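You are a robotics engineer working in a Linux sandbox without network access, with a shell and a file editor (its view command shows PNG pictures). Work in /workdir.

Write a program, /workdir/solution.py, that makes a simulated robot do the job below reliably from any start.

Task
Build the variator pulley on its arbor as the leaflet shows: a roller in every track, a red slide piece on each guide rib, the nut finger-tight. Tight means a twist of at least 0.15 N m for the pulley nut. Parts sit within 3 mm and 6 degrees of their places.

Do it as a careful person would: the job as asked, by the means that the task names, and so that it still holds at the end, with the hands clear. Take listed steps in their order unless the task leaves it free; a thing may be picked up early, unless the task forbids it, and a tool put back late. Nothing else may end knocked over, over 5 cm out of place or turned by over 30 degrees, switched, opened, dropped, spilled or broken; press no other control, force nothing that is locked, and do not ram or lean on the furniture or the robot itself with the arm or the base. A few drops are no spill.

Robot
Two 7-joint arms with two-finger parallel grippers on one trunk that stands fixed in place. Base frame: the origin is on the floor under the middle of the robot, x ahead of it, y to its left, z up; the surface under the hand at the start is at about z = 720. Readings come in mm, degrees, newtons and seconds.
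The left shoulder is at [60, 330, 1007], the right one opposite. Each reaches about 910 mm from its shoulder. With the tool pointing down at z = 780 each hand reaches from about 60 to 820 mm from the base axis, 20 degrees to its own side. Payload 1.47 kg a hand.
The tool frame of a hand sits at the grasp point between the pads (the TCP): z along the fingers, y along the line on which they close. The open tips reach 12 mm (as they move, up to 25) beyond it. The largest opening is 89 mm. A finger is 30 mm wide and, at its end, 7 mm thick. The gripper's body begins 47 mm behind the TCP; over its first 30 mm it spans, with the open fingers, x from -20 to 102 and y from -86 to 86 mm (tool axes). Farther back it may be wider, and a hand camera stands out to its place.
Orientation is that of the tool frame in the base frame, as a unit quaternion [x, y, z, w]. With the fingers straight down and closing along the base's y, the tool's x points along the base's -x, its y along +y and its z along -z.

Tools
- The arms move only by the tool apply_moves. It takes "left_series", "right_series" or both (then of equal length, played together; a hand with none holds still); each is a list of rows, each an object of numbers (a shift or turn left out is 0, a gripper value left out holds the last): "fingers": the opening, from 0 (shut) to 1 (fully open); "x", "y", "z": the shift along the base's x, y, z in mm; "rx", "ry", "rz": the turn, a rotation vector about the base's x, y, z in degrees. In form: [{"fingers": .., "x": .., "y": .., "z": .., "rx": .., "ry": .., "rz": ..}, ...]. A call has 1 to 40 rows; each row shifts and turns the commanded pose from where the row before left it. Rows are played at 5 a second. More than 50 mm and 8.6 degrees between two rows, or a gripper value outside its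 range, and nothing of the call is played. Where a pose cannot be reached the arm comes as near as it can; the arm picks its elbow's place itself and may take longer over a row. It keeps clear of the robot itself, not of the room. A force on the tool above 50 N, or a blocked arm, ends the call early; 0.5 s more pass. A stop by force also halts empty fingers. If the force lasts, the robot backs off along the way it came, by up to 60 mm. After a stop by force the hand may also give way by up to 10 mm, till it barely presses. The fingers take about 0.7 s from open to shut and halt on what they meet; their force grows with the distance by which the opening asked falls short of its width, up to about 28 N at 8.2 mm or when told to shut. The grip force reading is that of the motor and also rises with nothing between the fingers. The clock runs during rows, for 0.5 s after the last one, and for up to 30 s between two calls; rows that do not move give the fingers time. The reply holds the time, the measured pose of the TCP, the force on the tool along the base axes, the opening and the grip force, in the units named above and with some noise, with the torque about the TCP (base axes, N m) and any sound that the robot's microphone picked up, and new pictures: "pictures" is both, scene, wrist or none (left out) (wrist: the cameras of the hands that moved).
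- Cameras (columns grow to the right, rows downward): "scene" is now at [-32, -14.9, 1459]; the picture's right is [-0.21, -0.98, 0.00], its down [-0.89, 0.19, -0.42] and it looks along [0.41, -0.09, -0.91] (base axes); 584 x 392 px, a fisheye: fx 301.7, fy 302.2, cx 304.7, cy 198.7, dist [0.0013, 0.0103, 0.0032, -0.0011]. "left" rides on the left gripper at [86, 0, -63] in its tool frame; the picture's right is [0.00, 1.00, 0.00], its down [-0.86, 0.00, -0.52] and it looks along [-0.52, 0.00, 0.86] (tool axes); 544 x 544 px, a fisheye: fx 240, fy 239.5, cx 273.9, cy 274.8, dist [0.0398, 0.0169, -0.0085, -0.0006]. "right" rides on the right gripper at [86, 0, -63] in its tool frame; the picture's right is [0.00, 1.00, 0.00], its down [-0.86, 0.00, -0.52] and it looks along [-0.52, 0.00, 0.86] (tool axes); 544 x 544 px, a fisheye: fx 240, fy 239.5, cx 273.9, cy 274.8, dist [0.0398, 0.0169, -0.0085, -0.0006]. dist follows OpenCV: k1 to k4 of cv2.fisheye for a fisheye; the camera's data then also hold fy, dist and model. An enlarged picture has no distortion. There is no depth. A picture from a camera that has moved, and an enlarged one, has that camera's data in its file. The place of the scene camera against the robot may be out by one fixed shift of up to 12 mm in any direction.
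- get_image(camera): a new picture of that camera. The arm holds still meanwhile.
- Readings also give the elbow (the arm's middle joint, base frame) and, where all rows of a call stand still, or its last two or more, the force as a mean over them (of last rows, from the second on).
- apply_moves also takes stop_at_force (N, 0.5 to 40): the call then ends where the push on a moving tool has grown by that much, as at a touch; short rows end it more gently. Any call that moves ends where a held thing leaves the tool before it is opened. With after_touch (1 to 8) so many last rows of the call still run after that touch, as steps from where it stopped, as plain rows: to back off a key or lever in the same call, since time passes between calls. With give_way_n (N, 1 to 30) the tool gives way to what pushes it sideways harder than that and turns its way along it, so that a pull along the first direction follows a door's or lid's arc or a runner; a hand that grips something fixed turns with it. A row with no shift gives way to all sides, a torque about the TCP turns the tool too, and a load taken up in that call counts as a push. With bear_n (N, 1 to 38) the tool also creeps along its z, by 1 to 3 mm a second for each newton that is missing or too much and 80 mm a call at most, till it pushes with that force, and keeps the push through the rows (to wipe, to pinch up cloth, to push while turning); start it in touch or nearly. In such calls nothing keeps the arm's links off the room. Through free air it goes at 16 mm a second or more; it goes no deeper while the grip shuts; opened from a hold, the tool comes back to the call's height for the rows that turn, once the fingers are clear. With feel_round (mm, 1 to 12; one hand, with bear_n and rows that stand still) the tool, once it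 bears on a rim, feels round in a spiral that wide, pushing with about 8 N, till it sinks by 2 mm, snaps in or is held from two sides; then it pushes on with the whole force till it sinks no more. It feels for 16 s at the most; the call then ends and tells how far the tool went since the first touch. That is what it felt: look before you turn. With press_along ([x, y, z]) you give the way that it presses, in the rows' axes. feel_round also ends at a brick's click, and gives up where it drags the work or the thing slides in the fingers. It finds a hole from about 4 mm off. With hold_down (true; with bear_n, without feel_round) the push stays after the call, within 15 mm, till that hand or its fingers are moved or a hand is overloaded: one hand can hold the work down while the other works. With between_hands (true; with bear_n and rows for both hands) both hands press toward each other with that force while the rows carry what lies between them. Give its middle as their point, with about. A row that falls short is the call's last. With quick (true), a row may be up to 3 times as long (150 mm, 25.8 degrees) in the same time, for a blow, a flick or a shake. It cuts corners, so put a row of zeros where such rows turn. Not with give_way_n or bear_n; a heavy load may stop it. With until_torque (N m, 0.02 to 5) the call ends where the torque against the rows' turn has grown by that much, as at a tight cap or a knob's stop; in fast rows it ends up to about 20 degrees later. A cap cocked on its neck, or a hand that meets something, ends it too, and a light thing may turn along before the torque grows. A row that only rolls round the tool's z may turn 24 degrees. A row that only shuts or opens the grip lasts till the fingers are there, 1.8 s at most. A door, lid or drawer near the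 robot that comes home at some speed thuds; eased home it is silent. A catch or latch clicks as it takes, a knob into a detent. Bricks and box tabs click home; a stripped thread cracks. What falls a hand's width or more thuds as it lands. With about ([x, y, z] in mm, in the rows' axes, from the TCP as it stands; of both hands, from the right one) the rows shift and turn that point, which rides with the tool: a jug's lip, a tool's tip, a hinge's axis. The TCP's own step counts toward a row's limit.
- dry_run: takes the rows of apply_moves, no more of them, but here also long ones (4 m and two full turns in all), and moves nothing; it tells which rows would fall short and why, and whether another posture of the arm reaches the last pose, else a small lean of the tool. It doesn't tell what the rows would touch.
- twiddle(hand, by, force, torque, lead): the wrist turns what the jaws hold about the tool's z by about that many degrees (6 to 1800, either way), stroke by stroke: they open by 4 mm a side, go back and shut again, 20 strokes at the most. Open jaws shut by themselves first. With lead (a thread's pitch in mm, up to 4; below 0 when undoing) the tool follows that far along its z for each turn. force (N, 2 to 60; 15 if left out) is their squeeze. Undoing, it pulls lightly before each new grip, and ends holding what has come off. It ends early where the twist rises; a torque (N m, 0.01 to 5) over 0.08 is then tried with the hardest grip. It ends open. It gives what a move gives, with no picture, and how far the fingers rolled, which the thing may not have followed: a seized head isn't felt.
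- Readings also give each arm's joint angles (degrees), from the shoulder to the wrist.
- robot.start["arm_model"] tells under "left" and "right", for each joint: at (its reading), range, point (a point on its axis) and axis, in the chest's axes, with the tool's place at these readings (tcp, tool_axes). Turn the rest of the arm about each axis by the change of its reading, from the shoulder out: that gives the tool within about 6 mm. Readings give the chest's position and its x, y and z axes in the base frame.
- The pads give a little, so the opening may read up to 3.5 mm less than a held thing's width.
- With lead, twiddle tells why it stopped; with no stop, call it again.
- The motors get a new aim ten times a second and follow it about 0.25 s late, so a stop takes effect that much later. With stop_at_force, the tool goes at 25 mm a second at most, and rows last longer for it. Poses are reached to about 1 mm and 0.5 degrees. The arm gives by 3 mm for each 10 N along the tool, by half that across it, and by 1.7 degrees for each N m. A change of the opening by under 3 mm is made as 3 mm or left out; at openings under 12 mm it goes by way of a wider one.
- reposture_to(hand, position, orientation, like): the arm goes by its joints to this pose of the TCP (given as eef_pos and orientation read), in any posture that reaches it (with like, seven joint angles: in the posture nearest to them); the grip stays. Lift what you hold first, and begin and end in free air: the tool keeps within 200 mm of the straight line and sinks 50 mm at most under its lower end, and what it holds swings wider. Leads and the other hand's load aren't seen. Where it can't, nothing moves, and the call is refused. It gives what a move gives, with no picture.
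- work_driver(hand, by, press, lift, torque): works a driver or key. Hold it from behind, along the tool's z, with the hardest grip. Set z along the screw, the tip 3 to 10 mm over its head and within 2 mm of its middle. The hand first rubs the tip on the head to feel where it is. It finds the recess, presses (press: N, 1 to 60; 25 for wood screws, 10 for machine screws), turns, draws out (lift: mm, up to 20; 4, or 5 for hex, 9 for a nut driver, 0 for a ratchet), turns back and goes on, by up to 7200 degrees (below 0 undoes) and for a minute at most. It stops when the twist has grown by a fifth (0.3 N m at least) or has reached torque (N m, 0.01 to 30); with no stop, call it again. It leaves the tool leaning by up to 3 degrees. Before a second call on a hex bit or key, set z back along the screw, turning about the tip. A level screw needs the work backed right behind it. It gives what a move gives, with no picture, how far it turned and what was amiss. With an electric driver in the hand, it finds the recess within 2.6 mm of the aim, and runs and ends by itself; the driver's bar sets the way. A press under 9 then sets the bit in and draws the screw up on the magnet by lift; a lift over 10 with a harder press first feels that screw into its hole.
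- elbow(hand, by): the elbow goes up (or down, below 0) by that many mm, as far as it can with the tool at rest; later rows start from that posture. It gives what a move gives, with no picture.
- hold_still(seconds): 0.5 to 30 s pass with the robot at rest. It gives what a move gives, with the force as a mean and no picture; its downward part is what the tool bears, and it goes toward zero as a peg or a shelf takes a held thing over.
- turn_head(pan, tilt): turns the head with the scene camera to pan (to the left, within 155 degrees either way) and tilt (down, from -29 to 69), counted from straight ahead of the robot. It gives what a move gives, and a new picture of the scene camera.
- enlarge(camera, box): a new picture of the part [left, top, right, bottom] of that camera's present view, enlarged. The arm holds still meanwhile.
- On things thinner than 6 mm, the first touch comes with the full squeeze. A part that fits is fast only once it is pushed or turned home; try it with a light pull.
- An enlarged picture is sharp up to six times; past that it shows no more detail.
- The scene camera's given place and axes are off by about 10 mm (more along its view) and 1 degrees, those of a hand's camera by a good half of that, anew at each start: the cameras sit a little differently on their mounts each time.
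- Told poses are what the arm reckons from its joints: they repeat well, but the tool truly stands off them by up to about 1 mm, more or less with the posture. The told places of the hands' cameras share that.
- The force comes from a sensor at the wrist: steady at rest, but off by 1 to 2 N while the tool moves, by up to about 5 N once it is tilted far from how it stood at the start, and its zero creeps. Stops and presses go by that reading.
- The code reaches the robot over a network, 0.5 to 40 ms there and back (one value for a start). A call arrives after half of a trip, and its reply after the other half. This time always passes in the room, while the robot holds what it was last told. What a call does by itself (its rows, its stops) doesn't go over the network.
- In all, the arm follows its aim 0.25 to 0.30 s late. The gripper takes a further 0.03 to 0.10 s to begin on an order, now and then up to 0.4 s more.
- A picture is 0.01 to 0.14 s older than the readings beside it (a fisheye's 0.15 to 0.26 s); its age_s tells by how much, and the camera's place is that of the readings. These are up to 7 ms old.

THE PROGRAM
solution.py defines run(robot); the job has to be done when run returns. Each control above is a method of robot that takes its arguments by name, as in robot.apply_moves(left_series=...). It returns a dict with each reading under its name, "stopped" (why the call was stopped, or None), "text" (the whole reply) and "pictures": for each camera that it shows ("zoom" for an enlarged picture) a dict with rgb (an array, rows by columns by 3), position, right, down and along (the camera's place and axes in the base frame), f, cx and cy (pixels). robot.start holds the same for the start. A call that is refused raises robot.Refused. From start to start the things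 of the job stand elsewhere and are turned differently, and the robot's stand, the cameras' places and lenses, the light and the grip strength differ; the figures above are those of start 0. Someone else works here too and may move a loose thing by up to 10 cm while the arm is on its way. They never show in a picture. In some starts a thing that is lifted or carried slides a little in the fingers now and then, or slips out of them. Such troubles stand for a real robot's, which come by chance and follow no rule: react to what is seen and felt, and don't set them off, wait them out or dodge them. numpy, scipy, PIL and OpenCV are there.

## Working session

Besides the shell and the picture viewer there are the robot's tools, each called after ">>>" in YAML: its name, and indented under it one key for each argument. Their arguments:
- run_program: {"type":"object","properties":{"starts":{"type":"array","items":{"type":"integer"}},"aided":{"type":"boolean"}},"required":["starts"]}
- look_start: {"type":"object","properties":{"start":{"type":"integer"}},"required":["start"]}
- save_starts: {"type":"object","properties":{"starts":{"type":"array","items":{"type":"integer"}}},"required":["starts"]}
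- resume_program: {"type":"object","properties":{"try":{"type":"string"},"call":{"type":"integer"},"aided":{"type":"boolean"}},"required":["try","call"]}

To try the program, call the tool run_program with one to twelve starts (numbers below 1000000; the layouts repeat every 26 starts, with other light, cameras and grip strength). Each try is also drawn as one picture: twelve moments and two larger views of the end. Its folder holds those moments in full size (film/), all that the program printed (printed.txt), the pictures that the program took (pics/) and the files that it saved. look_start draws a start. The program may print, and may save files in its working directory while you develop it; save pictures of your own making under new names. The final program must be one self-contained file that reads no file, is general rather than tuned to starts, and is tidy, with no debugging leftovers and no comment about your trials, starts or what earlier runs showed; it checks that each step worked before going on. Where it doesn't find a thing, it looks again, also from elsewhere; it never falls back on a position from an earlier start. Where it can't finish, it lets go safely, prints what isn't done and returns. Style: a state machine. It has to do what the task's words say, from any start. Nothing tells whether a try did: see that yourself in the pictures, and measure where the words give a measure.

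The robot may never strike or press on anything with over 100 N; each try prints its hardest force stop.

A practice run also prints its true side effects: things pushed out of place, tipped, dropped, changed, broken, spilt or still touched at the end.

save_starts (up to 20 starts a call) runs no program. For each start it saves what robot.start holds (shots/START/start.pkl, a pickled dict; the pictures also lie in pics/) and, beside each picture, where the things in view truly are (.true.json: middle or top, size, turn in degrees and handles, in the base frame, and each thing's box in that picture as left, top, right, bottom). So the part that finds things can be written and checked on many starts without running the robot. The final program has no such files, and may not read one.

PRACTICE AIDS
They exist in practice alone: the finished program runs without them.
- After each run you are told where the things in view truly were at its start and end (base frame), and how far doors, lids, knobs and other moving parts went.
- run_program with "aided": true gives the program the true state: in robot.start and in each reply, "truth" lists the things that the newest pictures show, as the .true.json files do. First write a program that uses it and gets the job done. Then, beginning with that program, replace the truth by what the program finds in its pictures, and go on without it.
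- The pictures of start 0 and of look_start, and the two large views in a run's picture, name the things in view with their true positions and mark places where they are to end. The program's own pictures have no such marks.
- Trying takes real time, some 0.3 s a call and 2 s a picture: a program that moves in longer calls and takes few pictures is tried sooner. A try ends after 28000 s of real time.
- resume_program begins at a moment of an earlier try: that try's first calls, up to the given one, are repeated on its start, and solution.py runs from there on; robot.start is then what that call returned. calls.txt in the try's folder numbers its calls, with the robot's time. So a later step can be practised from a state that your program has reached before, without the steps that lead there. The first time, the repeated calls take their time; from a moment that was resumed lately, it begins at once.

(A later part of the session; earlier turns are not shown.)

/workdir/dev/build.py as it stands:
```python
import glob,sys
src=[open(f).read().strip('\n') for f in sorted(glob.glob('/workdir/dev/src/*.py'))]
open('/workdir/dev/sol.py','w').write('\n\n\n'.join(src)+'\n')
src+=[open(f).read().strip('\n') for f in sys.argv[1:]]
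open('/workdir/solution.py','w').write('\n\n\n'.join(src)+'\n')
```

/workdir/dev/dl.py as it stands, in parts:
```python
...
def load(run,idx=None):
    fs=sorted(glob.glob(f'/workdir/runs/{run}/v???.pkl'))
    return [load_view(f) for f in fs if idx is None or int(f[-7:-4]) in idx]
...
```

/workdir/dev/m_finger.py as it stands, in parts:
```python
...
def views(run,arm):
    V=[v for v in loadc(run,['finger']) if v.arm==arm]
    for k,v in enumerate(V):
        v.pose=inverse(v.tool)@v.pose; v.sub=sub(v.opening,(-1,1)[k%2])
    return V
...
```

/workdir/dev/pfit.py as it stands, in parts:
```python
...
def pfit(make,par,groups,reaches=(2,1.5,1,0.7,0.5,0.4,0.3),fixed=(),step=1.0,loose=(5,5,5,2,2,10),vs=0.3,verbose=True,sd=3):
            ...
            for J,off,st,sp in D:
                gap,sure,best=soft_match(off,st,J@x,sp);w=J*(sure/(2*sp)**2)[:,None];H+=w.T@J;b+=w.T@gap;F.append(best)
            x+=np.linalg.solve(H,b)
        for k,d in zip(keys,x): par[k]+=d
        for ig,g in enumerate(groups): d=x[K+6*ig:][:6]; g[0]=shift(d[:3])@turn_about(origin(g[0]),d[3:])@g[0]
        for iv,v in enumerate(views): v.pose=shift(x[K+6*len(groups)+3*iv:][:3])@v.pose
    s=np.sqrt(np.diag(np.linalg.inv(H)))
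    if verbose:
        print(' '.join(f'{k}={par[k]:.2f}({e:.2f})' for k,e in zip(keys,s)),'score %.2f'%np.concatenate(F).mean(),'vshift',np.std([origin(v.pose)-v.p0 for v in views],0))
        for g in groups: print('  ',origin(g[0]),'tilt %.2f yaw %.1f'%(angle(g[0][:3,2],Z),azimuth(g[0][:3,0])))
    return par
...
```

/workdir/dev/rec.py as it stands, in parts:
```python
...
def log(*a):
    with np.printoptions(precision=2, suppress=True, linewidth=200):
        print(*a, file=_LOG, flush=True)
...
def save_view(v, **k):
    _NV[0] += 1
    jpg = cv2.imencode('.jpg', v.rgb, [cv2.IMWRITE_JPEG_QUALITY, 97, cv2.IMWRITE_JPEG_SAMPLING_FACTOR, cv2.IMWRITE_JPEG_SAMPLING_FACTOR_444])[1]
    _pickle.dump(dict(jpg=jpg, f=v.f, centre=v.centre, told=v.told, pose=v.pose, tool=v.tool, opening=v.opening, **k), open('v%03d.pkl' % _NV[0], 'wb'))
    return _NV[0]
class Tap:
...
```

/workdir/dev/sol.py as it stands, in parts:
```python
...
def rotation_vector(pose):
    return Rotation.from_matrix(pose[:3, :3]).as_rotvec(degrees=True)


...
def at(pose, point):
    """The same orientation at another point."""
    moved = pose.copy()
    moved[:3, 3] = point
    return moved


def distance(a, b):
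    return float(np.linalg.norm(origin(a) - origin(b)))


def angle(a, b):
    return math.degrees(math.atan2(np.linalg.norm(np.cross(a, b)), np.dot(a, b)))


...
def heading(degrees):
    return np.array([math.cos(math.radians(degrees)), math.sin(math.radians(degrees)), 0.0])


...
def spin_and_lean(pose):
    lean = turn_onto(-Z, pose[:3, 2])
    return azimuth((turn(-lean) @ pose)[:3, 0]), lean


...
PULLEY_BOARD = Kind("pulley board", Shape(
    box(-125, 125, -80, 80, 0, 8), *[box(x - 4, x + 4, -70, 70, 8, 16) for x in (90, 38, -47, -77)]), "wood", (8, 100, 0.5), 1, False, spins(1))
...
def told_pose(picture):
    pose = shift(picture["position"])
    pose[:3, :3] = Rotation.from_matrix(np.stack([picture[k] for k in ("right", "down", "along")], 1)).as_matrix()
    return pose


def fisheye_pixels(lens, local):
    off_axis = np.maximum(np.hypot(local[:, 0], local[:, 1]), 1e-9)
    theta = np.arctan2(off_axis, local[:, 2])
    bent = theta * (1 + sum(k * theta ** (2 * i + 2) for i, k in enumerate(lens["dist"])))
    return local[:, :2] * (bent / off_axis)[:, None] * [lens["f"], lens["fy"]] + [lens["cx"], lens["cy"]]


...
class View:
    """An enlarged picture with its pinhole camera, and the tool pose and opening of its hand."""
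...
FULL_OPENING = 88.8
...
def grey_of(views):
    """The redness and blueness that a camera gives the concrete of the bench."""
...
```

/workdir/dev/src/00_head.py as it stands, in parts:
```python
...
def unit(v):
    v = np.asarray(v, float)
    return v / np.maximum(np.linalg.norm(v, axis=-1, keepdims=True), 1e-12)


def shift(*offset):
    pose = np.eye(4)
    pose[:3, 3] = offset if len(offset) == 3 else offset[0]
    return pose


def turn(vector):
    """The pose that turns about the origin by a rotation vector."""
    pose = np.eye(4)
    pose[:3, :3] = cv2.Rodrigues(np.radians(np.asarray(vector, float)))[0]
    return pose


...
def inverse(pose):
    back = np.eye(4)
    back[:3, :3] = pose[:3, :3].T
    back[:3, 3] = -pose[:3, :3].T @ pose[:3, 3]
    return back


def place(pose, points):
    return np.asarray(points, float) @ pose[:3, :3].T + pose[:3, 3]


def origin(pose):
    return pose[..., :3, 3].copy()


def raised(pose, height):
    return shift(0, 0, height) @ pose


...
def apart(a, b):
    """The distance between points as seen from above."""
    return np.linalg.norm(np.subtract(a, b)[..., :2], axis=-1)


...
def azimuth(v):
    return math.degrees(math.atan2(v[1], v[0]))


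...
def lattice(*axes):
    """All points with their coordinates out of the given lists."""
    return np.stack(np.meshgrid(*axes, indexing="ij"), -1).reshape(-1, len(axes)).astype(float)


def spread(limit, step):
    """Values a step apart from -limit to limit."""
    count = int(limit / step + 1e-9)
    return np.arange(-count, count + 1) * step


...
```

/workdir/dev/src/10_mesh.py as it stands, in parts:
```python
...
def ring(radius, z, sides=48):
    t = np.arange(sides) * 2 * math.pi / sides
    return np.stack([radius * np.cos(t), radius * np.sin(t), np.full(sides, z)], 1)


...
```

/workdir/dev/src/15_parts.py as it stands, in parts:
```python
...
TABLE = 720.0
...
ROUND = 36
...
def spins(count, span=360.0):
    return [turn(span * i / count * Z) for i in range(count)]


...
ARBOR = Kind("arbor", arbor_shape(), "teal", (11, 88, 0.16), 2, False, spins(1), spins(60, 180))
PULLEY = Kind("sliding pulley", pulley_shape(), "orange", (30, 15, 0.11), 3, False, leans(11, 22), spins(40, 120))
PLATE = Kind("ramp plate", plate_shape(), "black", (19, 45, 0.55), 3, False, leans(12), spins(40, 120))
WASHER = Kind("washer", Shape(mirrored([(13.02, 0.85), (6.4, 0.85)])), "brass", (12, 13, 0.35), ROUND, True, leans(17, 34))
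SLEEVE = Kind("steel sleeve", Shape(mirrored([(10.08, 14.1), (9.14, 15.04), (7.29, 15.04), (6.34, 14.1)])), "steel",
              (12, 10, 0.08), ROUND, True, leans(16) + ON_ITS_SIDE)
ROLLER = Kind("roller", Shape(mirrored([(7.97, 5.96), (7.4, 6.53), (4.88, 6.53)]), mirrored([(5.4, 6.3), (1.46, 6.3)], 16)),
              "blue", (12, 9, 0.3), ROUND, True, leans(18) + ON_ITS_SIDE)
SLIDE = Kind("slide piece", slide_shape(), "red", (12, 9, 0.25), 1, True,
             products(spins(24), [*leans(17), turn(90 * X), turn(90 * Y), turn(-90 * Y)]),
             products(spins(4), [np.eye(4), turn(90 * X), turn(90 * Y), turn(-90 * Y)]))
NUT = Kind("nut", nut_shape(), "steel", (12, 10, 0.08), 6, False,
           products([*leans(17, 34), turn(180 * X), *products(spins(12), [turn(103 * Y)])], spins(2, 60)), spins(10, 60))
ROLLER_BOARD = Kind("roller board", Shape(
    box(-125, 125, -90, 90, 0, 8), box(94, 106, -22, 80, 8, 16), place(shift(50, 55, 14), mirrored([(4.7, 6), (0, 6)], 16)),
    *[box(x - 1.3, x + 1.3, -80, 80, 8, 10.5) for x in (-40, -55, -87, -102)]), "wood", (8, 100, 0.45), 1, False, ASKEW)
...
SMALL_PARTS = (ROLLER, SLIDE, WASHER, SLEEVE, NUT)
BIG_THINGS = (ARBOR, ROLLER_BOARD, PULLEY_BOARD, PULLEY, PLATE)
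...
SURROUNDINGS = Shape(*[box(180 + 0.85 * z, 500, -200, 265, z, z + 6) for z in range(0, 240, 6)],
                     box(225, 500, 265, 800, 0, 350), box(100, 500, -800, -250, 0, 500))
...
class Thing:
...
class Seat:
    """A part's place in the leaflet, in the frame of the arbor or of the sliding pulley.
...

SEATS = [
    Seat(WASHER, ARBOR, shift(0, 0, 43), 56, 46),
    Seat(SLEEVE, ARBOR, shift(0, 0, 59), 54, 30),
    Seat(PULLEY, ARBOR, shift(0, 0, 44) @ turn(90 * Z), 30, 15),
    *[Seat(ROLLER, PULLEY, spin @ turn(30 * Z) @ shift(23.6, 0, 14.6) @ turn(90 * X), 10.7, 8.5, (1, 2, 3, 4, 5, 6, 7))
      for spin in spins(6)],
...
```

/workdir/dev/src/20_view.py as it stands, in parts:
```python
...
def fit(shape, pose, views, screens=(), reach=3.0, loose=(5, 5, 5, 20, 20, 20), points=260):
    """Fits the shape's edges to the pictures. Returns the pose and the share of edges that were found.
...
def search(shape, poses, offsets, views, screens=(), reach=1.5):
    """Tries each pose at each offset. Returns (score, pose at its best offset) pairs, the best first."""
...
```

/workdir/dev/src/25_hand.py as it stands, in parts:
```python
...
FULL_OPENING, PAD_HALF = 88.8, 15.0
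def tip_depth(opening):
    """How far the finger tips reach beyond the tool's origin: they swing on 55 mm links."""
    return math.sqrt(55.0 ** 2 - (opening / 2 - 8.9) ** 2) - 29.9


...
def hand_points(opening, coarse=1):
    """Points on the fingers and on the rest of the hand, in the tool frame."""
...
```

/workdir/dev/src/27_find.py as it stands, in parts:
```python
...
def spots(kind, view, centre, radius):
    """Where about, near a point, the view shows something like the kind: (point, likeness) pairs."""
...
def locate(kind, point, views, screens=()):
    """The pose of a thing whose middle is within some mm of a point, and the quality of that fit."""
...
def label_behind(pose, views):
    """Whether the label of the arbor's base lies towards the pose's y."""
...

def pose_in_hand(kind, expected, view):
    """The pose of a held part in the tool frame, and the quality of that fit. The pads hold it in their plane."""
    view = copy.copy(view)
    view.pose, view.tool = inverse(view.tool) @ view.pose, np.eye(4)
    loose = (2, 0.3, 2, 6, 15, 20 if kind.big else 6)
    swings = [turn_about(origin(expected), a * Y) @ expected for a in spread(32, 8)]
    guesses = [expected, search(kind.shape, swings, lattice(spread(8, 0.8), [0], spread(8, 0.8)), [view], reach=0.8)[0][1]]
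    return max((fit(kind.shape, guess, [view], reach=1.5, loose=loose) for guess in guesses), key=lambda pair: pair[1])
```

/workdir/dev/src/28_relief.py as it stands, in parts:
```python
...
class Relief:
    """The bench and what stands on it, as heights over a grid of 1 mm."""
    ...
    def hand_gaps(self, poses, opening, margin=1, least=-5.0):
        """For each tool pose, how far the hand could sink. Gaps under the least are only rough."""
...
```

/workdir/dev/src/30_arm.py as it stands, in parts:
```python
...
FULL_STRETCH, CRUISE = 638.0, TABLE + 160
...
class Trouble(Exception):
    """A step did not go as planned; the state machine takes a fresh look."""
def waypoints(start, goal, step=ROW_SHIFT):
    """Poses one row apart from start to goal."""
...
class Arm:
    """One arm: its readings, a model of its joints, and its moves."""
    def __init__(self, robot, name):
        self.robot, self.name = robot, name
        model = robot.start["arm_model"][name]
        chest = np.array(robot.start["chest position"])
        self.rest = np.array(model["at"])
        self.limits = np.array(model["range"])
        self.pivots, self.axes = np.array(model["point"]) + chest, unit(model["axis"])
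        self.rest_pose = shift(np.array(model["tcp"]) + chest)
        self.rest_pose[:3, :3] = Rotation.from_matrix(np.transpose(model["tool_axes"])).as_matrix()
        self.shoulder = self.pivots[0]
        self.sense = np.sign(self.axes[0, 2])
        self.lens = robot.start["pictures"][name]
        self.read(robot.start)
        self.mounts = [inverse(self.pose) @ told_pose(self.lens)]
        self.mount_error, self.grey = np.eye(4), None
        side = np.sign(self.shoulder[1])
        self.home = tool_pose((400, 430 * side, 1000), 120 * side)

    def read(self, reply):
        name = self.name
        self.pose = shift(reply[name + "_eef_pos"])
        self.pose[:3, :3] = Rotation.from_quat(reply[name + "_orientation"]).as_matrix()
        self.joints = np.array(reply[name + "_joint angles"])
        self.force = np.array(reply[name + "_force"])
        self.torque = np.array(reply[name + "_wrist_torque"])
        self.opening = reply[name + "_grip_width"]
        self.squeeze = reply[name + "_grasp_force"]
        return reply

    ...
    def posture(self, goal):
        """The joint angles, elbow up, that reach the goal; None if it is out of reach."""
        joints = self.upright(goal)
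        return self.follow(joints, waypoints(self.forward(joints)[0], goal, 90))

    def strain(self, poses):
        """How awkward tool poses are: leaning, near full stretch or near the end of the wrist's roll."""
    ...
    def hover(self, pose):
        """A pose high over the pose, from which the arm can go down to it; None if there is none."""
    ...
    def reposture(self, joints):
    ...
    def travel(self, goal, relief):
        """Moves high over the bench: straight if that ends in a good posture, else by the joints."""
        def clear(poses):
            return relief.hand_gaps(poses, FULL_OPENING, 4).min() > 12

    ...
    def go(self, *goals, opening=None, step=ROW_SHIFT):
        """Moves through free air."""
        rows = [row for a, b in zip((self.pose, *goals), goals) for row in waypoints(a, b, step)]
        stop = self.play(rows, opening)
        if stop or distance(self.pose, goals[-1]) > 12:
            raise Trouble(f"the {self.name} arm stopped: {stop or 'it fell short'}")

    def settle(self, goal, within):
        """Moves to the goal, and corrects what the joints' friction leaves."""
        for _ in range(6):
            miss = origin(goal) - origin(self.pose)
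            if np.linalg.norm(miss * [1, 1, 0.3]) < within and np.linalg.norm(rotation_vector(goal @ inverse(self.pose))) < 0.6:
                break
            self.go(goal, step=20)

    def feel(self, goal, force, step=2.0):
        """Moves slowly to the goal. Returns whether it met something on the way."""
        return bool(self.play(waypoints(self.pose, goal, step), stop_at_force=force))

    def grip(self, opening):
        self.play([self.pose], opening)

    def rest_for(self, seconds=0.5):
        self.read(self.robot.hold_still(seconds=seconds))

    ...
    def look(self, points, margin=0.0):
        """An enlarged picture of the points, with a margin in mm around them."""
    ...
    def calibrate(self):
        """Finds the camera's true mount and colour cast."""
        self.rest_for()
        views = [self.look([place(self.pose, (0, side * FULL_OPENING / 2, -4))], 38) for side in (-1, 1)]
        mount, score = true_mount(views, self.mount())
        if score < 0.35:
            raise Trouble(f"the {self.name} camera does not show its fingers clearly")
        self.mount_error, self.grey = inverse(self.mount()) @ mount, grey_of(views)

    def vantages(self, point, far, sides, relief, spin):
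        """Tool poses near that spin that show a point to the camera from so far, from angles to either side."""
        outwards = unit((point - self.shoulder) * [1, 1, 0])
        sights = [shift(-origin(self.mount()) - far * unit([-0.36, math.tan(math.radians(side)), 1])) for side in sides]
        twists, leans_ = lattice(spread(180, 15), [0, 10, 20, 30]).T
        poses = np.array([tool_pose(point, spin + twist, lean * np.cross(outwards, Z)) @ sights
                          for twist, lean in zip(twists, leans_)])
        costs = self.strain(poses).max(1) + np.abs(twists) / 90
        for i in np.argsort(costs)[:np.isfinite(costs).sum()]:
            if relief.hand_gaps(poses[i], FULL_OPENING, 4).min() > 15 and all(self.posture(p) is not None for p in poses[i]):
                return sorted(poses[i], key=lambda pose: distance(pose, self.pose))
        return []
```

```bash
cd /workdir/dev && cat > src/40_plan.py <<'E'
# ---------------------------------------------------------------- grips

@dataclass(eq=False)
class Grips:
    """Ways to hold a part across one width: tool poses in the part's frame, and how weak each is.

    Grips that are not final only serve to set the part down in a better way.
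    """

    width: float
    poses: np.ndarray
    costs: np.ndarray
    final: bool = True

    @property
    def opening(self):
        return self.width + 5


def pinches(width, patch, pitches, frames=spins(1), rolls=(0,), floor=-np.inf, final=True):
    """Grips along the frames' y on a patch of (x, z) points, with the pads' corners above the floor."""
    patch, poses, costs = np.insert(np.array(patch, float), 1, 0, axis=1), [], []
    for pitch, roll, side, bite in itertools.product(pitches, rolls, spread(10.5, 3.5), (1.7, 3, 4.3, 5.5, 7.5, 10, 15)):
        tool = turn(roll * X) @ turn(pitch * Y) @ turn(180 * X)
        x, _, z = place(inverse(tool), patch).T
        middle, tip = x[z < z.min() + bite].mean() + side, z.min() + bite
        depth = np.minimum(tip - z, PAD_HALF - np.abs(x - middle)).max()
        lowest = place(tool, [(middle - PAD_HALF, 0, tip), (middle + PAD_HALF, 0, tip)])[:, 2].min()
        if depth > min(2.5, 0.7 * np.ptp(patch[:, 2])) and lowest > floor and tip < z.max() + 6:
            poses += [frame @ tool @ shift(middle, 0, tip - tip_depth(width)) for frame in frames]
            costs += [16 / depth + abs(roll) / 6 + abs(side) / 14] * len(frames)
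    return Grips(width, np.array(poses), np.array(costs), final)


def stripe(z0, z1, half_width=0.0):
    return lattice(spread(half_width, max(half_width / 2, 1)), np.linspace(z0, z1, 15))


GRIPS = {
    WASHER: [pinches(26, stripe(-1, 1), spread(18, 6), rolls=spread(14, 7))],
    SLEEVE: [pinches(20, stripe(-14, 14), spread(60, 7.5))],
    PULLEY: [pinches(31.15, stripe(18, 24, 6), spread(8, 4), spins(2), floor=18)],
    PLATE: [pinches(36, stripe(3, 10.2), spread(28, 7), spins(8, 120), floor=2.6)],
    ROLLER: [pinches(13, ring(7.4, 0, 24)[:, :2], [0], [turn(90 * X)]),
             pinches(16, stripe(-6, 6), spread(90, 10), final=False)],
    SLIDE: [pinches(13, stripe(-8, 8, 5), spread(21, 7), spins(2)),
            pinches(13, stripe(-8, 8, 5), spread(90, 10), spins(2), final=False),
            pinches(11, stripe(-8, 8, 6), spread(90, 10), spins(4)[1::2], final=False)],
    NUT: [pinches(19.1, stripe(4, 12, 4), spread(60, 10), floor=1)],
}


def backed(pose, way):
    """The tool pose so far up the steepest line in the plane of the pads."""
    return shift(way * unit(Z - pose[2, 1] * pose[:3, 1])) @ pose


class Choices:
    """The tool poses for each grip at each pose of a part, and what each costs either arm.

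    Where the hand has no room, the part may be held higher by as much as it may fall.
    """

    def __init__(self, arms, relief, grips, part_poses, fall=0.0):
        self.relief, self.grips = relief, grips
        self.poses = np.asarray(part_poses)[None] @ grips.poses[:, None]
        strains = [arm.strain(self.poses) for arm in arms]
        usable = np.isfinite(strains).any(0)
        lack = np.full(usable.shape, np.inf)
        lack[usable] = np.maximum(1.2 - relief.hand_gaps(self.poses[usable], grips.opening, least=-fall), 0)
        usable, self.lifts = lack <= fall + 1, np.minimum(lack, fall)
        self.poses[..., 2, 3] += self.lifts
        room = np.where(usable, 3 * (lack - self.lifts) + 0.3 * self.lifts, np.inf)
        for margin in (4, 2):
            usable[usable] = relief.hand_gaps(self.poses[usable], grips.opening, margin, least=0) < 0
            room[usable] += 0.8
        self.costs = {arm: strain + room for arm, strain in zip(arms, strains)}

    def vet(self, arm, grip):
        """The cheapest tool pose for a grip if the arm truly gets there; if not, all like it are struck out."""
        pose = self.poses[grip, self.costs[arm][grip].argmin()]
        way_in = [backed(pose, way) for way in (6, 12, 18, 24)]
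        if self.relief.hand_gaps(way_in, self.grips.opening).min() > 0 and arm.hover(pose) is not None:
            return pose
        self.costs[arm][np.abs(self.poses[..., :3, :3] - pose[:3, :3]).max((-1, -2)) < 0.06] = np.inf
        return None

    def best(self, arm):
        """The best tool pose for the only grip, the nearer to the present one the better; None if there is none."""
        self.costs[arm] += 1.5 * np.linalg.norm(self.poses[..., :3, 0] - arm.pose[:3, 0], axis=-1)
        while np.isfinite(self.costs[arm].min()):
            pose = self.vet(arm, 0)
            if pose is not None:
                return pose
        return None


@dataclass(eq=False)
class Carry:
    """How a part is taken and where it is put: to its seat, or else down on the bench."""

    arm: Arm
    thing: Thing
    grips: Grips
    pick: np.ndarray
    put: np.ndarray
    to_seat: bool
    in_hand: np.ndarray = None


def plan_carry(bench, arms, thing, seat):
    """The cheapest carry that gets a part to its seat or nearer to it; the first arm is preferred."""
    relief, options = bench.relief(without=thing), []
    for grips in GRIPS[thing.kind]:
        picks = Choices(arms, relief, grips, thing.kind.alike(thing.pose))
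        possible = np.isfinite(list(picks.costs.values())).any((0, 2))
        if possible.any():
            grips = Grips(grips.width, grips.poses[possible], grips.costs[possible], grips.final)
            picks = Choices(arms, relief, grips, thing.kind.alike(thing.pose))
            for to_seat in {grips.final, False}:
                puts = Choices(arms, relief, grips, *bench.targets(seat, to_seat, relief))
                options += [(arm, picks, puts, to_seat, rank + 7 * (not to_seat)) for rank, arm in enumerate(arms)]
    for _ in range(150 * bool(options)):
        totals = [picks.grips.costs + picks.costs[arm].min(1) + puts.costs[arm].min(1) * (1 + to_seat / 2) + extra
                  for arm, picks, puts, to_seat, extra in options]
        best = np.argmin([total.min() for total in totals])
        if np.isinf(totals[best].min()):
            break
        (arm, picks, puts, to_seat, _), grip = options[best], totals[best].argmin()
        pick, put = picks.vet(arm, grip), puts.vet(arm, grip)
        if pick is not None and put is not None:
            return Carry(arm, thing, picks.grips, pick, put, to_seat)
    return None
E
cat > src/35_bench.py <<'E'
# ---------------------------------------------------------------- what is known of the bench

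SURE = 0.38


@dataclass(eq=False)
class Lead:
    """A place where something of a colour was glimpsed."""

    colour: str
    point: np.ndarray
    likeness: float


class Bench:
    """The loose things as they were last seen, the leads on others, and the seats that are filled."""

    def __init__(self):
        self.things, self.leads, self.built = [], [], []
        self.pulley_on_arbor = None

    def one(self, kind):
        return next((thing for thing in self.things if thing.kind is kind), None)

    def seat_pose(self, seat):
        arbor, pulley = self.one(ARBOR).pose, self.pulley_on_arbor
        if seat.kind is PULLEY and pulley is not None:
            return arbor @ pulley
        if seat.kind is PLATE:
            pulley = at(turn(azimuth(pulley[:, 0]) * Z), origin(PULLEY_SEAT.pose))
        return (arbor @ pulley if seat.carrier is PULLEY else arbor) @ seat.pose

    def fitted(self):
        return [Thing(seat.kind, self.seat_pose(seat)) for seat in self.built if self.one(ARBOR)]

    def relief(self, without=None):
        solids = [(thing.kind.shape, thing.pose) for thing in self.things + self.fitted() if thing is not without]
        board = self.one(ROLLER_BOARD)
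        return Relief(solids + [(SURROUNDINGS, board.pose)] if board else solids)

    def screens(self, kind):
        """What may hide some of a thing of this kind."""
        return [(thing.kind.shape, thing.pose) for thing in [t for t in self.things if t.kind.big] + self.fitted()
                if thing.kind is not kind]

    def free_spot(self, relief):
        """A bare place in front of the boards that both arms reach."""
        points = place(self.one(ROLLER_BOARD).pose, lattice(np.arange(-260, -150, 15), spread(500, 15), [0]))
        points = points[np.argsort(apart(points, (470, 0, 0)))]
        room = cv2.distanceTransform(np.uint8(relief.heights <= TABLE), cv2.DIST_L2, 3)
        room = room[tuple(np.clip(points[:, :2] - relief.CORNER, 0, np.subtract(relief.SIZE, 1)).astype(int).T)]
        for lead in self.leads:
            room = np.minimum(room, apart(points, lead.point))
        return np.r_[points[np.argmax(np.minimum(room, 90) - 0.25 * apart(points, (470, 0, 0))), :2], TABLE]

    def targets(self, seat, to_seat, relief):
        """The poses in which a part may be let go, at its seat or on the bench, and how far it may fall."""
        kind = seat.kind
        if to_seat:
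            poses = [self.seat_pose(seat) @ shift(run, 0, 0) for run in seat.runs]
            return np.concatenate([kind.alike(pose) for pose in poses]), seat.fall
        lying = at(seat.pose, 0)
        spot = self.free_spot(relief) - Z * place(lying, kind.shape.corners)[:, 2].min()
        poses = [shift(spot) @ spin @ lying for spin in spins(*{ROLLER: (6, 180), SLIDE: (12,), NUT: (3, 60)}.get(kind, (1,)))]
        return np.concatenate([kind.alike(pose) for pose in poses]), 8 if kind is ROLLER else 0.5

    def note_leads(self, view, kinds, centre, radius):
        """Notes what a view shows of things that are not known yet."""
        for kind in {kind.colour: kind for kind in kinds}.values():
            for point, likeness in spots(kind, view, centre, radius):
                known = [lead.point for lead in self.leads if lead.colour == kind.colour]
                known += [thing.middle for thing in self.things if thing.kind.colour == kind.colour]
                if not self.explained(kind, point, view) and all(apart(point, other) > kind.shape.radius for other in known):
                    self.leads.append(Lead(kind.colour, point, likeness))

    def explained(self, kind, point, view):
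        """Whether what a view shows at a point belongs to the assembly or to a big thing."""
        ray = unit(point - origin(view.pose))
        owners = [(thing, 0.8) for thing in self.fitted() if thing.kind is kind]
        owners += [(thing, 1.1 - 0.5 * thing.kind.level) for thing in self.things + self.fitted()
                   if kind.colour == "steel" and thing.kind in (ARBOR, PULLEY, PLATE)]
        return any(np.linalg.norm(np.cross(thing.middle - point, ray)) < share * thing.kind.shape.radius
                   for thing, share in owners)

    def study(self, views, kind, centre):
        """Replaces what was known around a point by what close views of it show."""
        radius = 40 + 0.3 * kind.shape.radius
        kinds = [other for other in BIG_THINGS if other.colour == kind.colour] if kind.big else SMALL_PARTS
        colours = {other.colour: other for other in kinds}
        self.things = [thing for thing in self.things if thing.kind not in kinds or apart(thing.middle, centre) > radius - 6]
        self.leads = [lead for lead in self.leads if lead.colour not in colours or apart(lead.point, centre) > radius - 12]
        for colour, example in colours.items():
            points = [point for point, _ in spots(example, views[0], centre, radius)[:4]]
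            for point in points or [centre] * (colour == kind.colour):
                if self.explained(example, point, views[0]):
                    continue
                fits = {other: locate(other, point, views, self.screens(other)) for other in kinds if other.colour == colour}
                found = max(fits, key=lambda other: fits[other][1])
                self.admit(Thing(found, fits[found][0]), fits[found][1])

    def admit(self, new, score):
        alike = [thing for thing in self.things + self.fitted() if thing.kind.colour == new.kind.colour]
        if score > SURE and all(np.linalg.norm(new.middle - thing.middle) > 0.8 * new.kind.shape.radius for thing in alike):
            self.things.append(new)
            self.leads = [lead for lead in self.leads
                          if lead.colour != new.kind.colour or apart(lead.point, new.middle) > new.kind.shape.radius]

    def track_assembly(self, views):
        """Refits the arbor and the pulley on it. Returns whether they are where they were thought to be."""
        arbor = self.one(ARBOR)
        level = at(turn(azimuth(arbor.pose[:, 0]) * Z), origin(arbor.pose))
        pose, score = fit(ARBOR.shape, level, views, self.screens(ARBOR), 4.0, (5, 5, 1, 0.3, 0.3, 5), 700)
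        if score < SURE:
            return False
        arbor.pose = pose
        if self.pulley_on_arbor is not None:
            screens, pulley = self.screens(PULLEY), pose @ self.pulley_on_arbor
            turned = search(PULLEY.shape, [pulley @ turn(a * Z) for a in spread(56, 2)], [np.zeros(3)], views[:1], screens)[0][1]
            pulley, score = max((fit(PULLEY.shape, guess, views, screens, 2.0, (2, 2, 1, 1, 1, 5), 700)
                                 for guess in (pulley, turned)), key=lambda pair: pair[1])
            self.pulley_on_arbor = inverse(pose) @ pulley
        return True
E
python3 - <<'E'
p='/workdir/dev/src/15_parts.py'; s=open(p).read()
s=s.replace("SEATS = [","PULLEY_SEAT = Seat(PULLEY, ARBOR, shift(0, 0, 44) @ turn(90 * Z), 30, 15)\nSEATS = [").replace("    Seat(PULLEY, ARBOR, shift(0, 0, 44) @ turn(90 * Z), 30, 15),","    PULLEY_SEAT,")
open(p,'w').write(s)
p='/workdir/dev/src/35_bench.py'; s=open(p).read()
s=s.replace("[np.zeros(3)]","np.zeros((1, 3))")
open(p,'w').write(s)
E
python3 build.py && time ./py <<'E'
for k,G in GRIPS.items(): print(k.name,[len(g.poses) for g in G])
print([len(p) for p in hand_points(20)],[len(p) for p in hand_points(20,5)])
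E
time python3 t_loc.py
```

```text
washer [1225]
steel sleeve [714]
sliding pulley [162]
ramp plate [816]
roller [42, 682]
slide piece [580, 1588, 1584]
nut [215]
[1052, 852] [120, 62]
pulley nut 8 score [0.45 0.51 0.67 0.78] err [0.79 1.1  1.13] t 1.0
steel sleeve 8 score [0.53 0.55 0.59 0.67] err [0.55 1.31 1.52] t 0.6
roller weight 48 score [0.55 0.6  0.67 0.78] err [0.7  1.2  1.88] t 0.7
slide piece 22 score [0.53 0.56 0.66 0.74] err [0.74 1.27 1.54] t 2.4
pulley washer 16 score [0.49 0.58 0.64 0.74] err [0.71 1.29 1.87] t 0.3
sliding pulley 8 score [0.56 0.6  0.69 0.77] err [0.78 1.11 1.15] t 1.1
ramp plate 8 score [0.44 0.54 0.59 0.66] err [1.   1.41 1.58] t 0.4
pulley arbor 8 score [0.54 0.54 0.58 0.64] err [0.72 1.4  1.49] t 0.4
real	0m0.686s
user	0m0.857s
sys	0m0.034s

real	1m58.735s
user	2m7.753s
sys	0m1.059s
```

```bash
cd /workdir/dev && cat > src/50_job.py <<'E'
# ---------------------------------------------------------------- the job

PATIENCE = 10
EASY_REACH = 672.0
PECKS = [np.zeros(3)] * 2 + [radius * heading(a) for radius in (0.6, 1.2) for a in (90, 270, 0, 180)]


class State(Enum):
    PREPARE = auto()
    SURVEY = auto()
    CHOOSE = auto()
    DRAW_ARBOR = auto()
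    PLAN = auto()
    PICK = auto()
    SET_DOWN = auto()
    AIM = auto()
    INSERT = auto()
    TIGHTEN = auto()
    CHECK = auto()
    RECOVER = auto()
    WITHDRAW = auto()
    DONE = auto()


class Job:
    """The state machine: each state is the method of its name, which returns the next state."""

    def __init__(self, robot):
        self.robot, self.bench = robot, Bench()
        self.arms = [Arm(robot, "left"), Arm(robot, "right")]
        self.arm, self.carry = self.arms[0], None
        self.state, self.troubles, self.carries = State.PREPARE, 0, 0

    def step(self):
        try:
            self.state = getattr(self, self.state.name.lower())()
        except Trouble as trouble:
            print(f"{self.state.name.lower()}: {trouble}")
            self.troubles += 1
            self.state = (State.DONE if self.state is State.WITHDRAW else
                          State.WITHDRAW if self.troubles > PATIENCE else State.RECOVER)

    @property
    def seat(self):
        return next((seat for seat in SEATS if seat not in self.bench.built), None)

    # ---- states

    def prepare(self):
        for arm in sorted(self.arms, key=lambda arm: -abs(arm.pose[1, 3])):
            arm.reposture(arm.posture(arm.home))
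            arm.go(arm.home, opening=FULL_OPENING)
            arm.calibrate()
        return State.SURVEY

    def survey(self):
        self.glance()
        board = self.find(ROLLER_BOARD)
        self.find(PULLEY_BOARD)
        self.find(ARBOR)
        for tile in ((85, 70, 8), (-95, 70, 8), (-95, -80, 8), (85, -80, 8)):
            self.scan(place(board.pose, tile))
        return State.CHOOSE

    def choose(self):
        if self.seat is None:
            return State.WITHDRAW
        arbor = self.bench.one(ARBOR) or self.find(ARBOR)
        far = min(apart(arbor.middle, arm.shoulder) for arm in self.arms) > EASY_REACH + 13
        return State.DRAW_ARBOR if far else State.PLAN

    def draw_arbor(self):
        """Slides the arbor by its shaft to where a hand can stand upright over it."""
        arbor = self.find(ARBOR)
        arm, relief = self.arm, self.bench.relief()
        outwards = unit((arbor.middle - arm.shoulder) * [1, 1, 0])
        pick = Choices([arm], self.bench.relief(without=arbor), SHAFT_GRIPS, arbor.pose @ np.array(spins(ROUND))).best(arm)
        if pick is None:
            raise Trouble("the arbor is out of reach")
        self.grasp(pick, SHAFT_GRIPS, relief)
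        arm.go(shift((EASY_REACH - apart(arbor.middle, arm.shoulder) - 4) * outwards) @ arm.pose, step=5)
        arm.go(shift(4 * outwards) @ arm.pose)
        self.let_go(40)
        arbor.pose = shift((origin(arm.pose) - origin(pick)) * [1, 1, 0]) @ arbor.pose
        self.find(ARBOR)
        return State.CHOOSE

    def plan(self):
        self.carries += 1
        if self.carries > PATIENCE:
            return State.WITHDRAW
        thing = self.find(self.seat.kind)
        self.carry = plan_carry(self.bench, sorted(self.arms, key=lambda arm: arm is not self.arm), thing, self.seat)
        if self.carry and self.carry.arm is not self.arm:
            thing = self.examine(thing.kind, thing.middle, self.carry.arm)
            self.carry = thing and plan_carry(self.bench, [self.arm], thing, self.seat)
        if not self.carry:
            raise Trouble(f"there is no way to take the {self.seat.kind.name}")
        return State.PICK

    def pick(self):
        arm, carry = self.arm, self.carry
        self.grasp(carry.pick, carry.grips, self.bench.relief())
        carry.in_hand = inverse(arm.pose) @ carry.thing.pose
        carry.in_hand[1, 3] = (inverse(carry.pick) @ carry.thing.pose)[1, 3]
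        self.rise()
        self.check_grip(carry.grips)
        self.bench.things.remove(carry.thing)
        return State.AIM if carry.to_seat else State.SET_DOWN

    def set_down(self):
        arm, carry = self.arm, self.carry
        if self.line_up([]):
            arm.go(raised(carry.put, 25), raised(carry.put, 6))
            arm.feel(raised(carry.put, -2), 3, step=1)
            self.bench.things.insert(0, Thing(carry.thing.kind, arm.pose @ carry.in_hand))
            self.let_go(carry.grips.opening + 3)
            return State.CHOOSE
        return State.SET_DOWN

    def aim(self):
        """Measures the seat and the part in the hand."""
        bench, carry = self.bench, self.carry
        arbor = bench.one(ARBOR)
        views = self.views_of(arbor.middle, 230, 95, (0,))
        if not bench.track_assembly(views):
            self.find(ARBOR)
            self.replan_put()
        elif self.line_up(views):
            return State.INSERT
        return State.AIM if carry.to_seat else State.SET_DOWN

    def insert(self):
        arm, carry, seat = self.arm, self.carry, self.seat
        seat_pose = self.bench.seat_pose(seat)
        way = seat.entry - ((carry.put @ carry.in_hand)[2, 3] - seat_pose[2, 3])
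        arm.go(raised(carry.put, way + 8))
        for peck in PECKS:
            put = shift(place(turn(azimuth(seat_pose[:, 0]) * Z), peck)) @ carry.put
            arm.settle(raised(put, way + 2), 0.3)
            arm.feel(raised(put, -2 * (seat.fall < 3)), 3, step=1)
            if arm.pose[2, 3] - put[2, 3] < 1.5:
                self.bench.things.insert(0, Thing(seat.kind, seat_pose))
                self.let_go(carry.grips.opening)
                return State.TIGHTEN if seat.kind is NUT else State.CHECK
            arm.go(raised(put, way + 6))
        raise Trouble(f"the {seat.kind.name} does not go in")

    def tighten(self):
        return State.WITHDRAW

    def check(self):
        bench, seat = self.bench, self.seat
        views = self.views_of(bench.one(ARBOR).middle, 220, 75, (-20, 20))
        if not bench.confirm(seat, views):
            raise Trouble(f"the {seat.kind.name} is not in its place")
        self.troubles = self.carries = 0
        return State.CHOOSE

    def recover(self):
        return State.WITHDRAW

    def withdraw(self):
        self.let_go(self.arm.opening + 6)
        self.arm.travel(self.arm.home, self.bench.relief())
        return State.DONE

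    # ---- looking

    def take_turn(self, arm):
        """One arm works while the other waits at the side."""
        if arm is not self.arm:
            self.arm.travel(self.arm.home, self.bench.relief())
            self.arm = arm

    def handiest(self, point):
        """The arm to work at a point: the one that holds a part, or else the one nearest to it and to the arbor."""
        def cost(arm):
            arbor = self.bench.one(ARBOR)
            to_arbor = min(apart(arbor.middle, arm.shoulder), 720) if arbor else 0
            return max(apart(point, arm.shoulder), to_arbor, 660) + 5 * (arm is not self.arm)

        return self.arm if self.holding else min(self.arms, key=cost)

    def views_of(self, point, far, margin, sides):
        arm, relief, views = self.arm, self.bench.relief(), []
        ahead = -0.05 if self.holding and self.carry.thing.kind.big else 0.36
        spin = spin_and_lean(self.carry.put if self.holding else arm.pose)[0] + 70 * self.troubles
        if not self.holding and arm.opening < FULL_OPENING - 5:
            arm.grip(FULL_OPENING)
        for pose in arm.vantages(point, far, ahead, sides, relief, spin):
            arm.travel(pose, relief)
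            arm.rest_for()
            views.append(arm.look([point], margin))
        return views

    def glance(self):
        """Leads on the big things, from the head."""
        lens = self.robot.turn_head(pan=0, tilt=50)["pictures"]["scene"]
        pixels = fisheye_pixels(lens, place(inverse(told_pose(lens)), lattice([380, 950], [-600, 0, 600], [TABLE])))
        frame = np.r_[pixels.min(0), pixels.max(0)].round().astype(int).tolist()
        view = View(self.robot.enlarge(camera="scene", box=frame)["pictures"]["zoom"], np.eye(4))
        view.grey = grey_of([view])
        self.bench.note_leads(view, (ARBOR, ROLLER_BOARD), np.array([400, 0, TABLE]), 560)

    def scan(self, point):
        self.take_turn(self.handiest(point))
        for view in self.views_of(point, 330, 115, (0,)):
            self.bench.note_leads(view, (ARBOR, PULLEY, PLATE, *SMALL_PARTS), point, 125)

    def examine(self, kind, point, arm=None):
        """Looks closely at a point from two sides. Returns the thing of that kind there, if any."""
        self.take_turn(arm or self.handiest(point))
        size = kind.shape.radius
        views = self.views_of(point, 200 + 1.1 * size, 45 + 0.8 * size, (-20, 20))
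        self.bench.study(views, kind, point)
        if views and kind.colour == "wood":
            self.bench.note_leads(views[0], (PULLEY, PLATE), point, 190)
        near = [thing for thing in self.bench.things if thing.kind is kind and apart(thing.middle, point) < 12 + size / 4]
        return min(near, key=lambda thing: apart(thing.middle, point), default=None)

    def find(self, kind):
        """A thing of that kind, freshly seen: where one was, else where one was glimpsed, else anywhere."""
        bench = self.bench
        tiles = lattice([340, 500, 660, 820], spread(640, 160), [TABLE + 8])
        tiles = sorted(tiles, key=lambda tile: -apart(tile, origin(self.arm.pose)))
        for _ in range(80):
            leads = [lead for lead in bench.leads if lead.colour == kind.colour]
            if bench.one(kind):
                point = bench.one(kind).middle
            elif leads:
                lead = max(leads, key=lambda lead: lead.likeness)
                bench.leads.remove(lead)
                point = lead.point
            elif tiles:
                self.scan(tiles.pop())
                continue
            else:
                break
            thing = self.examine(kind, point)
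            if thing:
                return thing
        raise Trouble(f"no {kind.name} is to be found")

    # ---- handling

    @property
    def holding(self):
        return self.carry is not None and self.carry.in_hand is not None

    def grasp(self, pose, grips, relief):
        arm = self.arm
        arm.travel(arm.hover(pose), relief)
        arm.go(backed(pose, 30), opening=grips.opening)
        arm.settle(backed(pose, 22), 0.7)
        arm.feel(pose, 4, step=3)
        if distance(arm.pose, pose) > 3:
            raise Trouble("a finger met something on the way down")
        if arm.pose[2, 3] > pose[2, 3] + 0.5:
            arm.feel(pose, 3, step=1)
        arm.grip(0)
        self.check_grip(grips)

    def check_grip(self, grips):
        if not -3.6 < self.arm.opening - grips.width < 1.5:
            raise Trouble(f"the fingers stand {self.arm.opening} mm apart instead of {grips.width}")

    def rise(self):
        arm = self.arm
        if arm.pose[2, 3] < CRUISE - 5:
            high = arm.hover(arm.pose)
            arm.go(backed(arm.pose, 25) if not self.holding else raised(arm.pose, 25), step=9)
            arm.go(high)

    def let_go(self, opening):
        self.carry = None
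        self.arm.grip(opening)
        self.rise()

    def replan_put(self):
        """Chooses where to put the held part as it now sits in the hand: its seat if that is possible."""
        arm, carry, relief = self.arm, self.carry, self.bench.relief()
        grips = Grips(carry.grips.width, inverse(carry.in_hand)[None], np.zeros(1))
        for carry.to_seat in sorted({carry.to_seat, False}, reverse=True):
            put = Choices([arm], relief, grips, *self.bench.targets(self.seat, carry.to_seat, relief)).best(arm)
            if put is not None:
                carry.put = put
                return
        raise Trouble(f"there is no way to put the {carry.thing.kind.name} down")

    def line_up(self, views):
        """Hovers over the place for the held part and measures its grip. Returns whether it can go down from there."""
        arm, carry, kind = self.arm, self.carry, self.carry.thing.kind
        arm.travel(arm.hover(carry.put), self.bench.relief())
        arm.rest_for()
        self.check_grip(carry.grips)
        points = [place(arm.pose @ carry.in_hand, kind.shape.middle)]
        if carry.to_seat:
            points.append(origin(self.bench.seat_pose(self.seat)) + self.seat.entry * Z)
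        view = arm.look(points, kind.shape.radius + 6)
        carry.in_hand, score = pose_in_hand(kind, carry.in_hand, view)
        if carry.to_seat:
            self.bench.track_assembly([*views, view])
        self.replan_put()
        return len(waypoints(arm.pose, at(carry.put, origin(arm.pose)))) < 3 and apart(origin(arm.pose), origin(carry.put)) < 45
E
cat > src/60_run.py <<'E'
def run(robot):
    job = Job(robot)
    while job.state is not State.DONE:
        job.step()
    missing = [seat.kind.name for seat in SEATS if seat not in job.bench.built]
    print("Not fitted: " + ", ".join(missing) if missing else "The pulley is built and its nut is tight.")
E
python3 - <<'E'
p='/workdir/dev/src/30_arm.py'; s=open(p).read()
s=s.replace("def vantages(self, point, far, sides, relief, spin):","def vantages(self, point, far, ahead, sides, relief, spin):").replace("unit([-0.36, math","unit([-ahead, math")
open(p,'w').write(s)
p='/workdir/dev/src/40_plan.py'; s=open(p).read()
s=s.replace('''        """The best tool pose for the only grip, the nearer to the present one the better; None if there is none."""
        self.costs[arm] += 1.5 * np.linalg.norm(self.poses[..., :3, 0] - arm.pose[:3, 0], axis=-1)
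        while np.isfinite(self.costs[arm].min()):
            pose = self.vet(arm, 0)''','''        """The best tool pose, the nearer to the present one the better; None if there is none."""
        self.costs[arm] += self.grips.costs[:, None] + 1.5 * np.linalg.norm(self.poses[..., :3, 0] - arm.pose[:3, 0], axis=-1)
        while np.isfinite(self.costs[arm].min()):
            pose = self.vet(arm, self.costs[arm].min(1).argmin())''')
s=s.replace('''spread(60, 10), floor=1)],
}''','''spread(60, 10), floor=1)],
}
SHAFT_GRIPS = pinches(11.8, stripe(55, 79), spread(40, 10))''')
open(p,'w').write(s)
p='/workdir/dev/src/35_bench.py'; s=open(p).read()
s=s.replace('''        for colour, example in colours.items():
''','''        for colour, example in colours.items() if views else ():
''')
s=s.replace('''                self.admit(Thing(found, fits[found][0]), fits[found][1])
''','''                pose, score = fits[found]
                self.admit(Thing(found, pose @ turn(180 * Z) if found is ARBOR and label_behind(pose, views) else pose), score)
''')
s+='''
    def confirm(self, seat, views):
        """Checks that the part that was let go last sits in its seat, and books it."""
        kind = seat.kind
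        self.track_assembly(views)
        expected = self.seat_pose(seat)
        pose, score = fit(kind.shape, expected, views, self.screens(kind))
        pose = min(kind.alike(pose), key=lambda other: np.abs(other - expected).sum())
        askew = angle(pose[:3, 2], expected[:3, 2]) if kind.folds > 3 else np.linalg.norm(rotation_vector(inverse(pose) @ expected))
        if score < SURE or distance(pose, expected) > 2.5 or askew > 6:
            return False
        self.things.remove(self.one(kind))
        self.built.append(seat)
        if kind is PULLEY:
            self.pulley_on_arbor = inverse(self.one(ARBOR).pose) @ pose
        return True
'''
open(p,'w').write(s)
E
cat > hook.py <<'E'
import io as _io, base64 as _b64, zlib as _zlib, traceback as _tb
_KINDS = {k.name: k for k in (*SMALL_PARTS, *BIG_THINGS)}
_R = [None]; _JOB = [None]
class _P(_pickle.Pickler):
    def persistent_id(s, o):
        if isinstance(o, Kind): return ('k', o.name)
        if isinstance(o, Seat): return ('s', SEATS.index(o))
        if isinstance(o, Tap): return ('r',)
        if isinstance(o, State): return ('e', o.name)
        if isinstance(o, type) and o.__name__ in globals() and globals()[o.__name__] is o: return ('c', o.__name__)
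        if isinstance(o, np.ndarray) and o.dtype == np.uint8 and o.ndim == 3: return ('i', o.shape)
class _U(_pickle.Unpickler):
    def persistent_load(s, p):
        return {'k': lambda: _KINDS[p[1]], 's': lambda: SEATS[p[1]], 'r': lambda: _R[0], 'e': lambda: State[p[1]], 'c': lambda: globals()[p[1]], 'i': lambda: np.zeros(p[1], np.uint8)}[p[0]]()
def _ps(p):
    return '[%.1f %.1f %.1f] tilt %.1f yaw %.1f' % (*p[:3, 3], angle(p[:3, 2], Z), azimuth(p[:, 0]))
def _ts(p):
    s, l = spin_and_lean(p)
    return '[%.1f %.1f %.1f] spin %.0f lean %.0f@%.0f' % (*p[:3, 3], s, np.linalg.norm(l), azimuth(p[:, 2]))
def _dp(a, b):
    d = inverse(a) @ b
    return 'd[%.2f %.2f %.2f] r[%.1f %.1f %.1f]' % (*d[:3, 3], *rotation_vector(d))
def _wrap(owner, name, after):
    old = owner[name] if isinstance(owner, dict) else getattr(owner, name)
    def new(*a, **k):
        t = _time.process_time(); r = old(*a, **k); after(r, _time.process_time() - t, *a); return r
    owner.__setitem__(name, new) if isinstance(owner, dict) else setattr(owner, name, new)
_FITS = []
def _hooks():
    G = globals()
    _wrap(Arm, 'look', lambda v, t, arm, pts, *a: log('   view', save_view(v, arm=arm.name, P=np.array(pts), grey=v.grey, call=_R[0].n, state=_JOB[0].state.name), 'call', _R[0].n, np.round(pts[0])))
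    _wrap(G, 'fit', lambda r, t, shape, pose, *a: _FITS.append((shape, pose, r)))
    _wrap(G, 'true_mount', lambda r, t, v, m: log('   mount', _dp(m, r[0]), '%.2f' % r[1]))
    _wrap(G, 'locate', lambda r, t, kind, point, *a: (log('   locate', kind.name, np.round(point), _ps(r[0]), 'score %.2f' % r[1], 't %.1f' % t), _FITS.clear()))
    _wrap(G, 'pose_in_hand', lambda r, t, kind, e, *a: (log('   in hand', kind.name, 'd', origin(r[0]) - origin(e), 'r', rotation_vector(r[0] @ inverse(e)), 'score %.2f' % r[1]), _FITS.clear()))
    _wrap(G, 'plan_carry', lambda c, t, *a: log('   plan', *((c.arm.name, c.thing.kind.name, 'w', c.grips.width, 'seat' if c.to_seat else 'STAGE', 'pick', _ts(c.pick), 'put', _ts(c.put), 'part in tool', origin(inverse(c.pick) @ c.thing.pose)) if c else (None,)), 't %.1f' % t))
    def fits(tag):
        def show(r, t, *a):
            for shape, pose, (p, sc) in _FITS: log('  ', tag, *[n for n, k in _KINDS.items() if k.shape is shape], _ps(p), _dp(pose, p), 'score %.2f' % sc)
            _FITS.clear()
        return show
    _wrap(Bench, 'track_assembly', fits('track')); _wrap(Bench, 'confirm', fits('confirm'))
    _wrap(Bench, 'note_leads', lambda r, t, b, v, *a: (v.tool is None and save_view(v, grey=v.grey, arm='head'), log('   leads', *['%s(%.0f,%.0f)%.1f' % (l.colour, *l.point[:2], l.likeness) for l in b.leads])))
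    _wrap(Job, 'replan_put', lambda r, t, j: log('   put', j.carry.to_seat, _ts(j.carry.put)))
RESUME = None; STOP = lambda job: False; ON_RESUME = lambda job: None
def run(robot):
    robot = _R[0] = Tap(robot); _hooks()
    if RESUME:
        job = _U(_io.BytesIO(_zlib.decompress(_b64.b64decode(RESUME)))).load()
        for arm in job.arms:
            if arm.name + '_eef_pos' in robot.start: arm.read(robot.start)
        _JOB[0] = job; ON_RESUME(job)
    else: job = _JOB[0] = Job(robot)
    snaps = {}; t0 = _time.time()
    try:
        while job.state is not State.DONE:
            b = _io.BytesIO(); _P(b).dump(job); snaps[robot.n] = _zlib.compress(b.getvalue()); _pickle.dump(snaps, open('snaps.pkl', 'wb'))
            log('==', job.state.name, job.seat and '%s %d' % (job.seat.kind.name, SEATS.index(job.seat)), 'call', robot.n, 'clock', robot.clock, 'real %.0f' % (_time.time() - t0))
            if STOP(job) or _os.path.exists('/workdir/STOP'): break
            job.step()
    except Exception:
        log(_tb.format_exc()); print(_tb.format_exc()[-500:])
    print('built', len(job.bench.built))
_print = print
def print(*a, **k):
    _print(*a, **k)
    if 'file' not in k: _print('!!', *a, file=_LOG, flush=True)
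E
cat > mk <<'E'
#!/usr/bin/env python3
"""dev/mk [run call] [-e 'python code']: dev build with hooks, optionally resuming a snapshot"""
import sys,subprocess,pickle,base64
a=sys.argv[1:];extra=''
if '-e' in a: i=a.index('-e');extra=a[i+1];a=a[:i]
subprocess.run(['python3','/workdir/dev/build.py','/workdir/dev/rec.py','/workdir/dev/hook.py'],check=True)
with open('/workdir/solution.py','a') as f:
    if a: f.write('RESUME = %r\n'%base64.b64encode(pickle.load(open(f'/workdir/runs/{a[0]}/snaps.pkl','rb'))[int(a[1])]))
    f.write(extra+'\n')
compile(open('/workdir/solution.py').read(),'s','exec')
E
chmod +x mk; ./mk; python3 -m pyflakes sol.py 2>&1 | head
```

```text
python3.13: No module named pyflakes
```

>>> run_program:
  starts: [22]
  aided: true

```text
start 22: the program ran to its end; ended at 710 s after 474 calls; force stops 0; side effects: none; picture: runs/017_start22/film.png
truly, at the start (base frame, mm): pulley arbor middle [660.0, 133.0, 769.0], turned -79.0 degrees; pulley washer middle [749.0, -7.0, 737.0], turned -82.0 degrees; pulley washer middle [757.0, -62.0, 737.0], turned -82.0 degrees; steel sleeve middle [703.0, -55.0, 743.0], turned 49.0 degrees; sliding pulley middle [503.0, 301.0, 751.0], turned -29.0 degrees; roller weight middle [623.0, 5.0, 736.0], turned 97.0 degrees; roller weight middle [635.0, -107.0, 736.0], turned -72.0 degrees; roller weight middle [665.0, -95.0, 736.0], turned -149.0 degrees; roller weight middle [667.0, -19.0, 736.0], turned -140.0 degrees; roller weight middle [523.0, -114.0, 726.0], turned 32.0 degrees; roller weight middle [533.0, -58.0, 736.0], turned -173.0 degrees; slide piece middle [581.0, -188.0, 728.0], turned 3.0 degrees; slide piece middle [802.0, -153.0, 728.0], turned -18.0 degrees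; slide piece middle [752.0, -120.0, 736.0], turned -148.0 degrees; ramp plate middle [645.0, 352.0, 741.0], turned -87.0 degrees; pulley nut middle [662.0, -179.0, 726.0], turned 151.0 degrees
truly, at the end (base frame, mm): pulley arbor middle [661.0, 133.0, 769.0], turned -79.0 degrees; pulley washer middle [749.0, -7.0, 737.0], turned -82.0 degrees; pulley washer middle [661.0, 133.0, 762.0], turned -112.0 degrees; steel sleeve middle [703.0, -55.0, 743.0], turned 49.0 degrees; sliding pulley middle [503.0, 301.0, 751.0], turned -29.0 degrees; roller weight middle [623.0, 5.0, 736.0], turned 97.0 degrees; roller weight middle [634.0, -107.0, 736.0], turned -72.0 degrees; roller weight middle [664.0, -95.0, 736.0], turned -149.0 degrees; roller weight middle [667.0, -19.0, 736.0], turned -140.0 degrees; roller weight middle [523.0, -114.0, 726.0], turned 32.0 degrees; roller weight middle [533.0, -58.0, 736.0], turned -173.0 degrees; slide piece middle [581.0, -188.0, 728.0], turned 3.0 degrees; slide piece middle [802.0, -153.0, 728.0], turned -18.0 degrees; slide piece middle [751.0, -120.0, 736.0], turned -148.0 degrees; ramp plate middle [645.0, 352.0, 741.0], turned -87.0 degrees; pulley nut middle [662.0, -179.0, 726.0], turned 151.0 degrees
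plan: no steel sleeve is to be found
built 1
```

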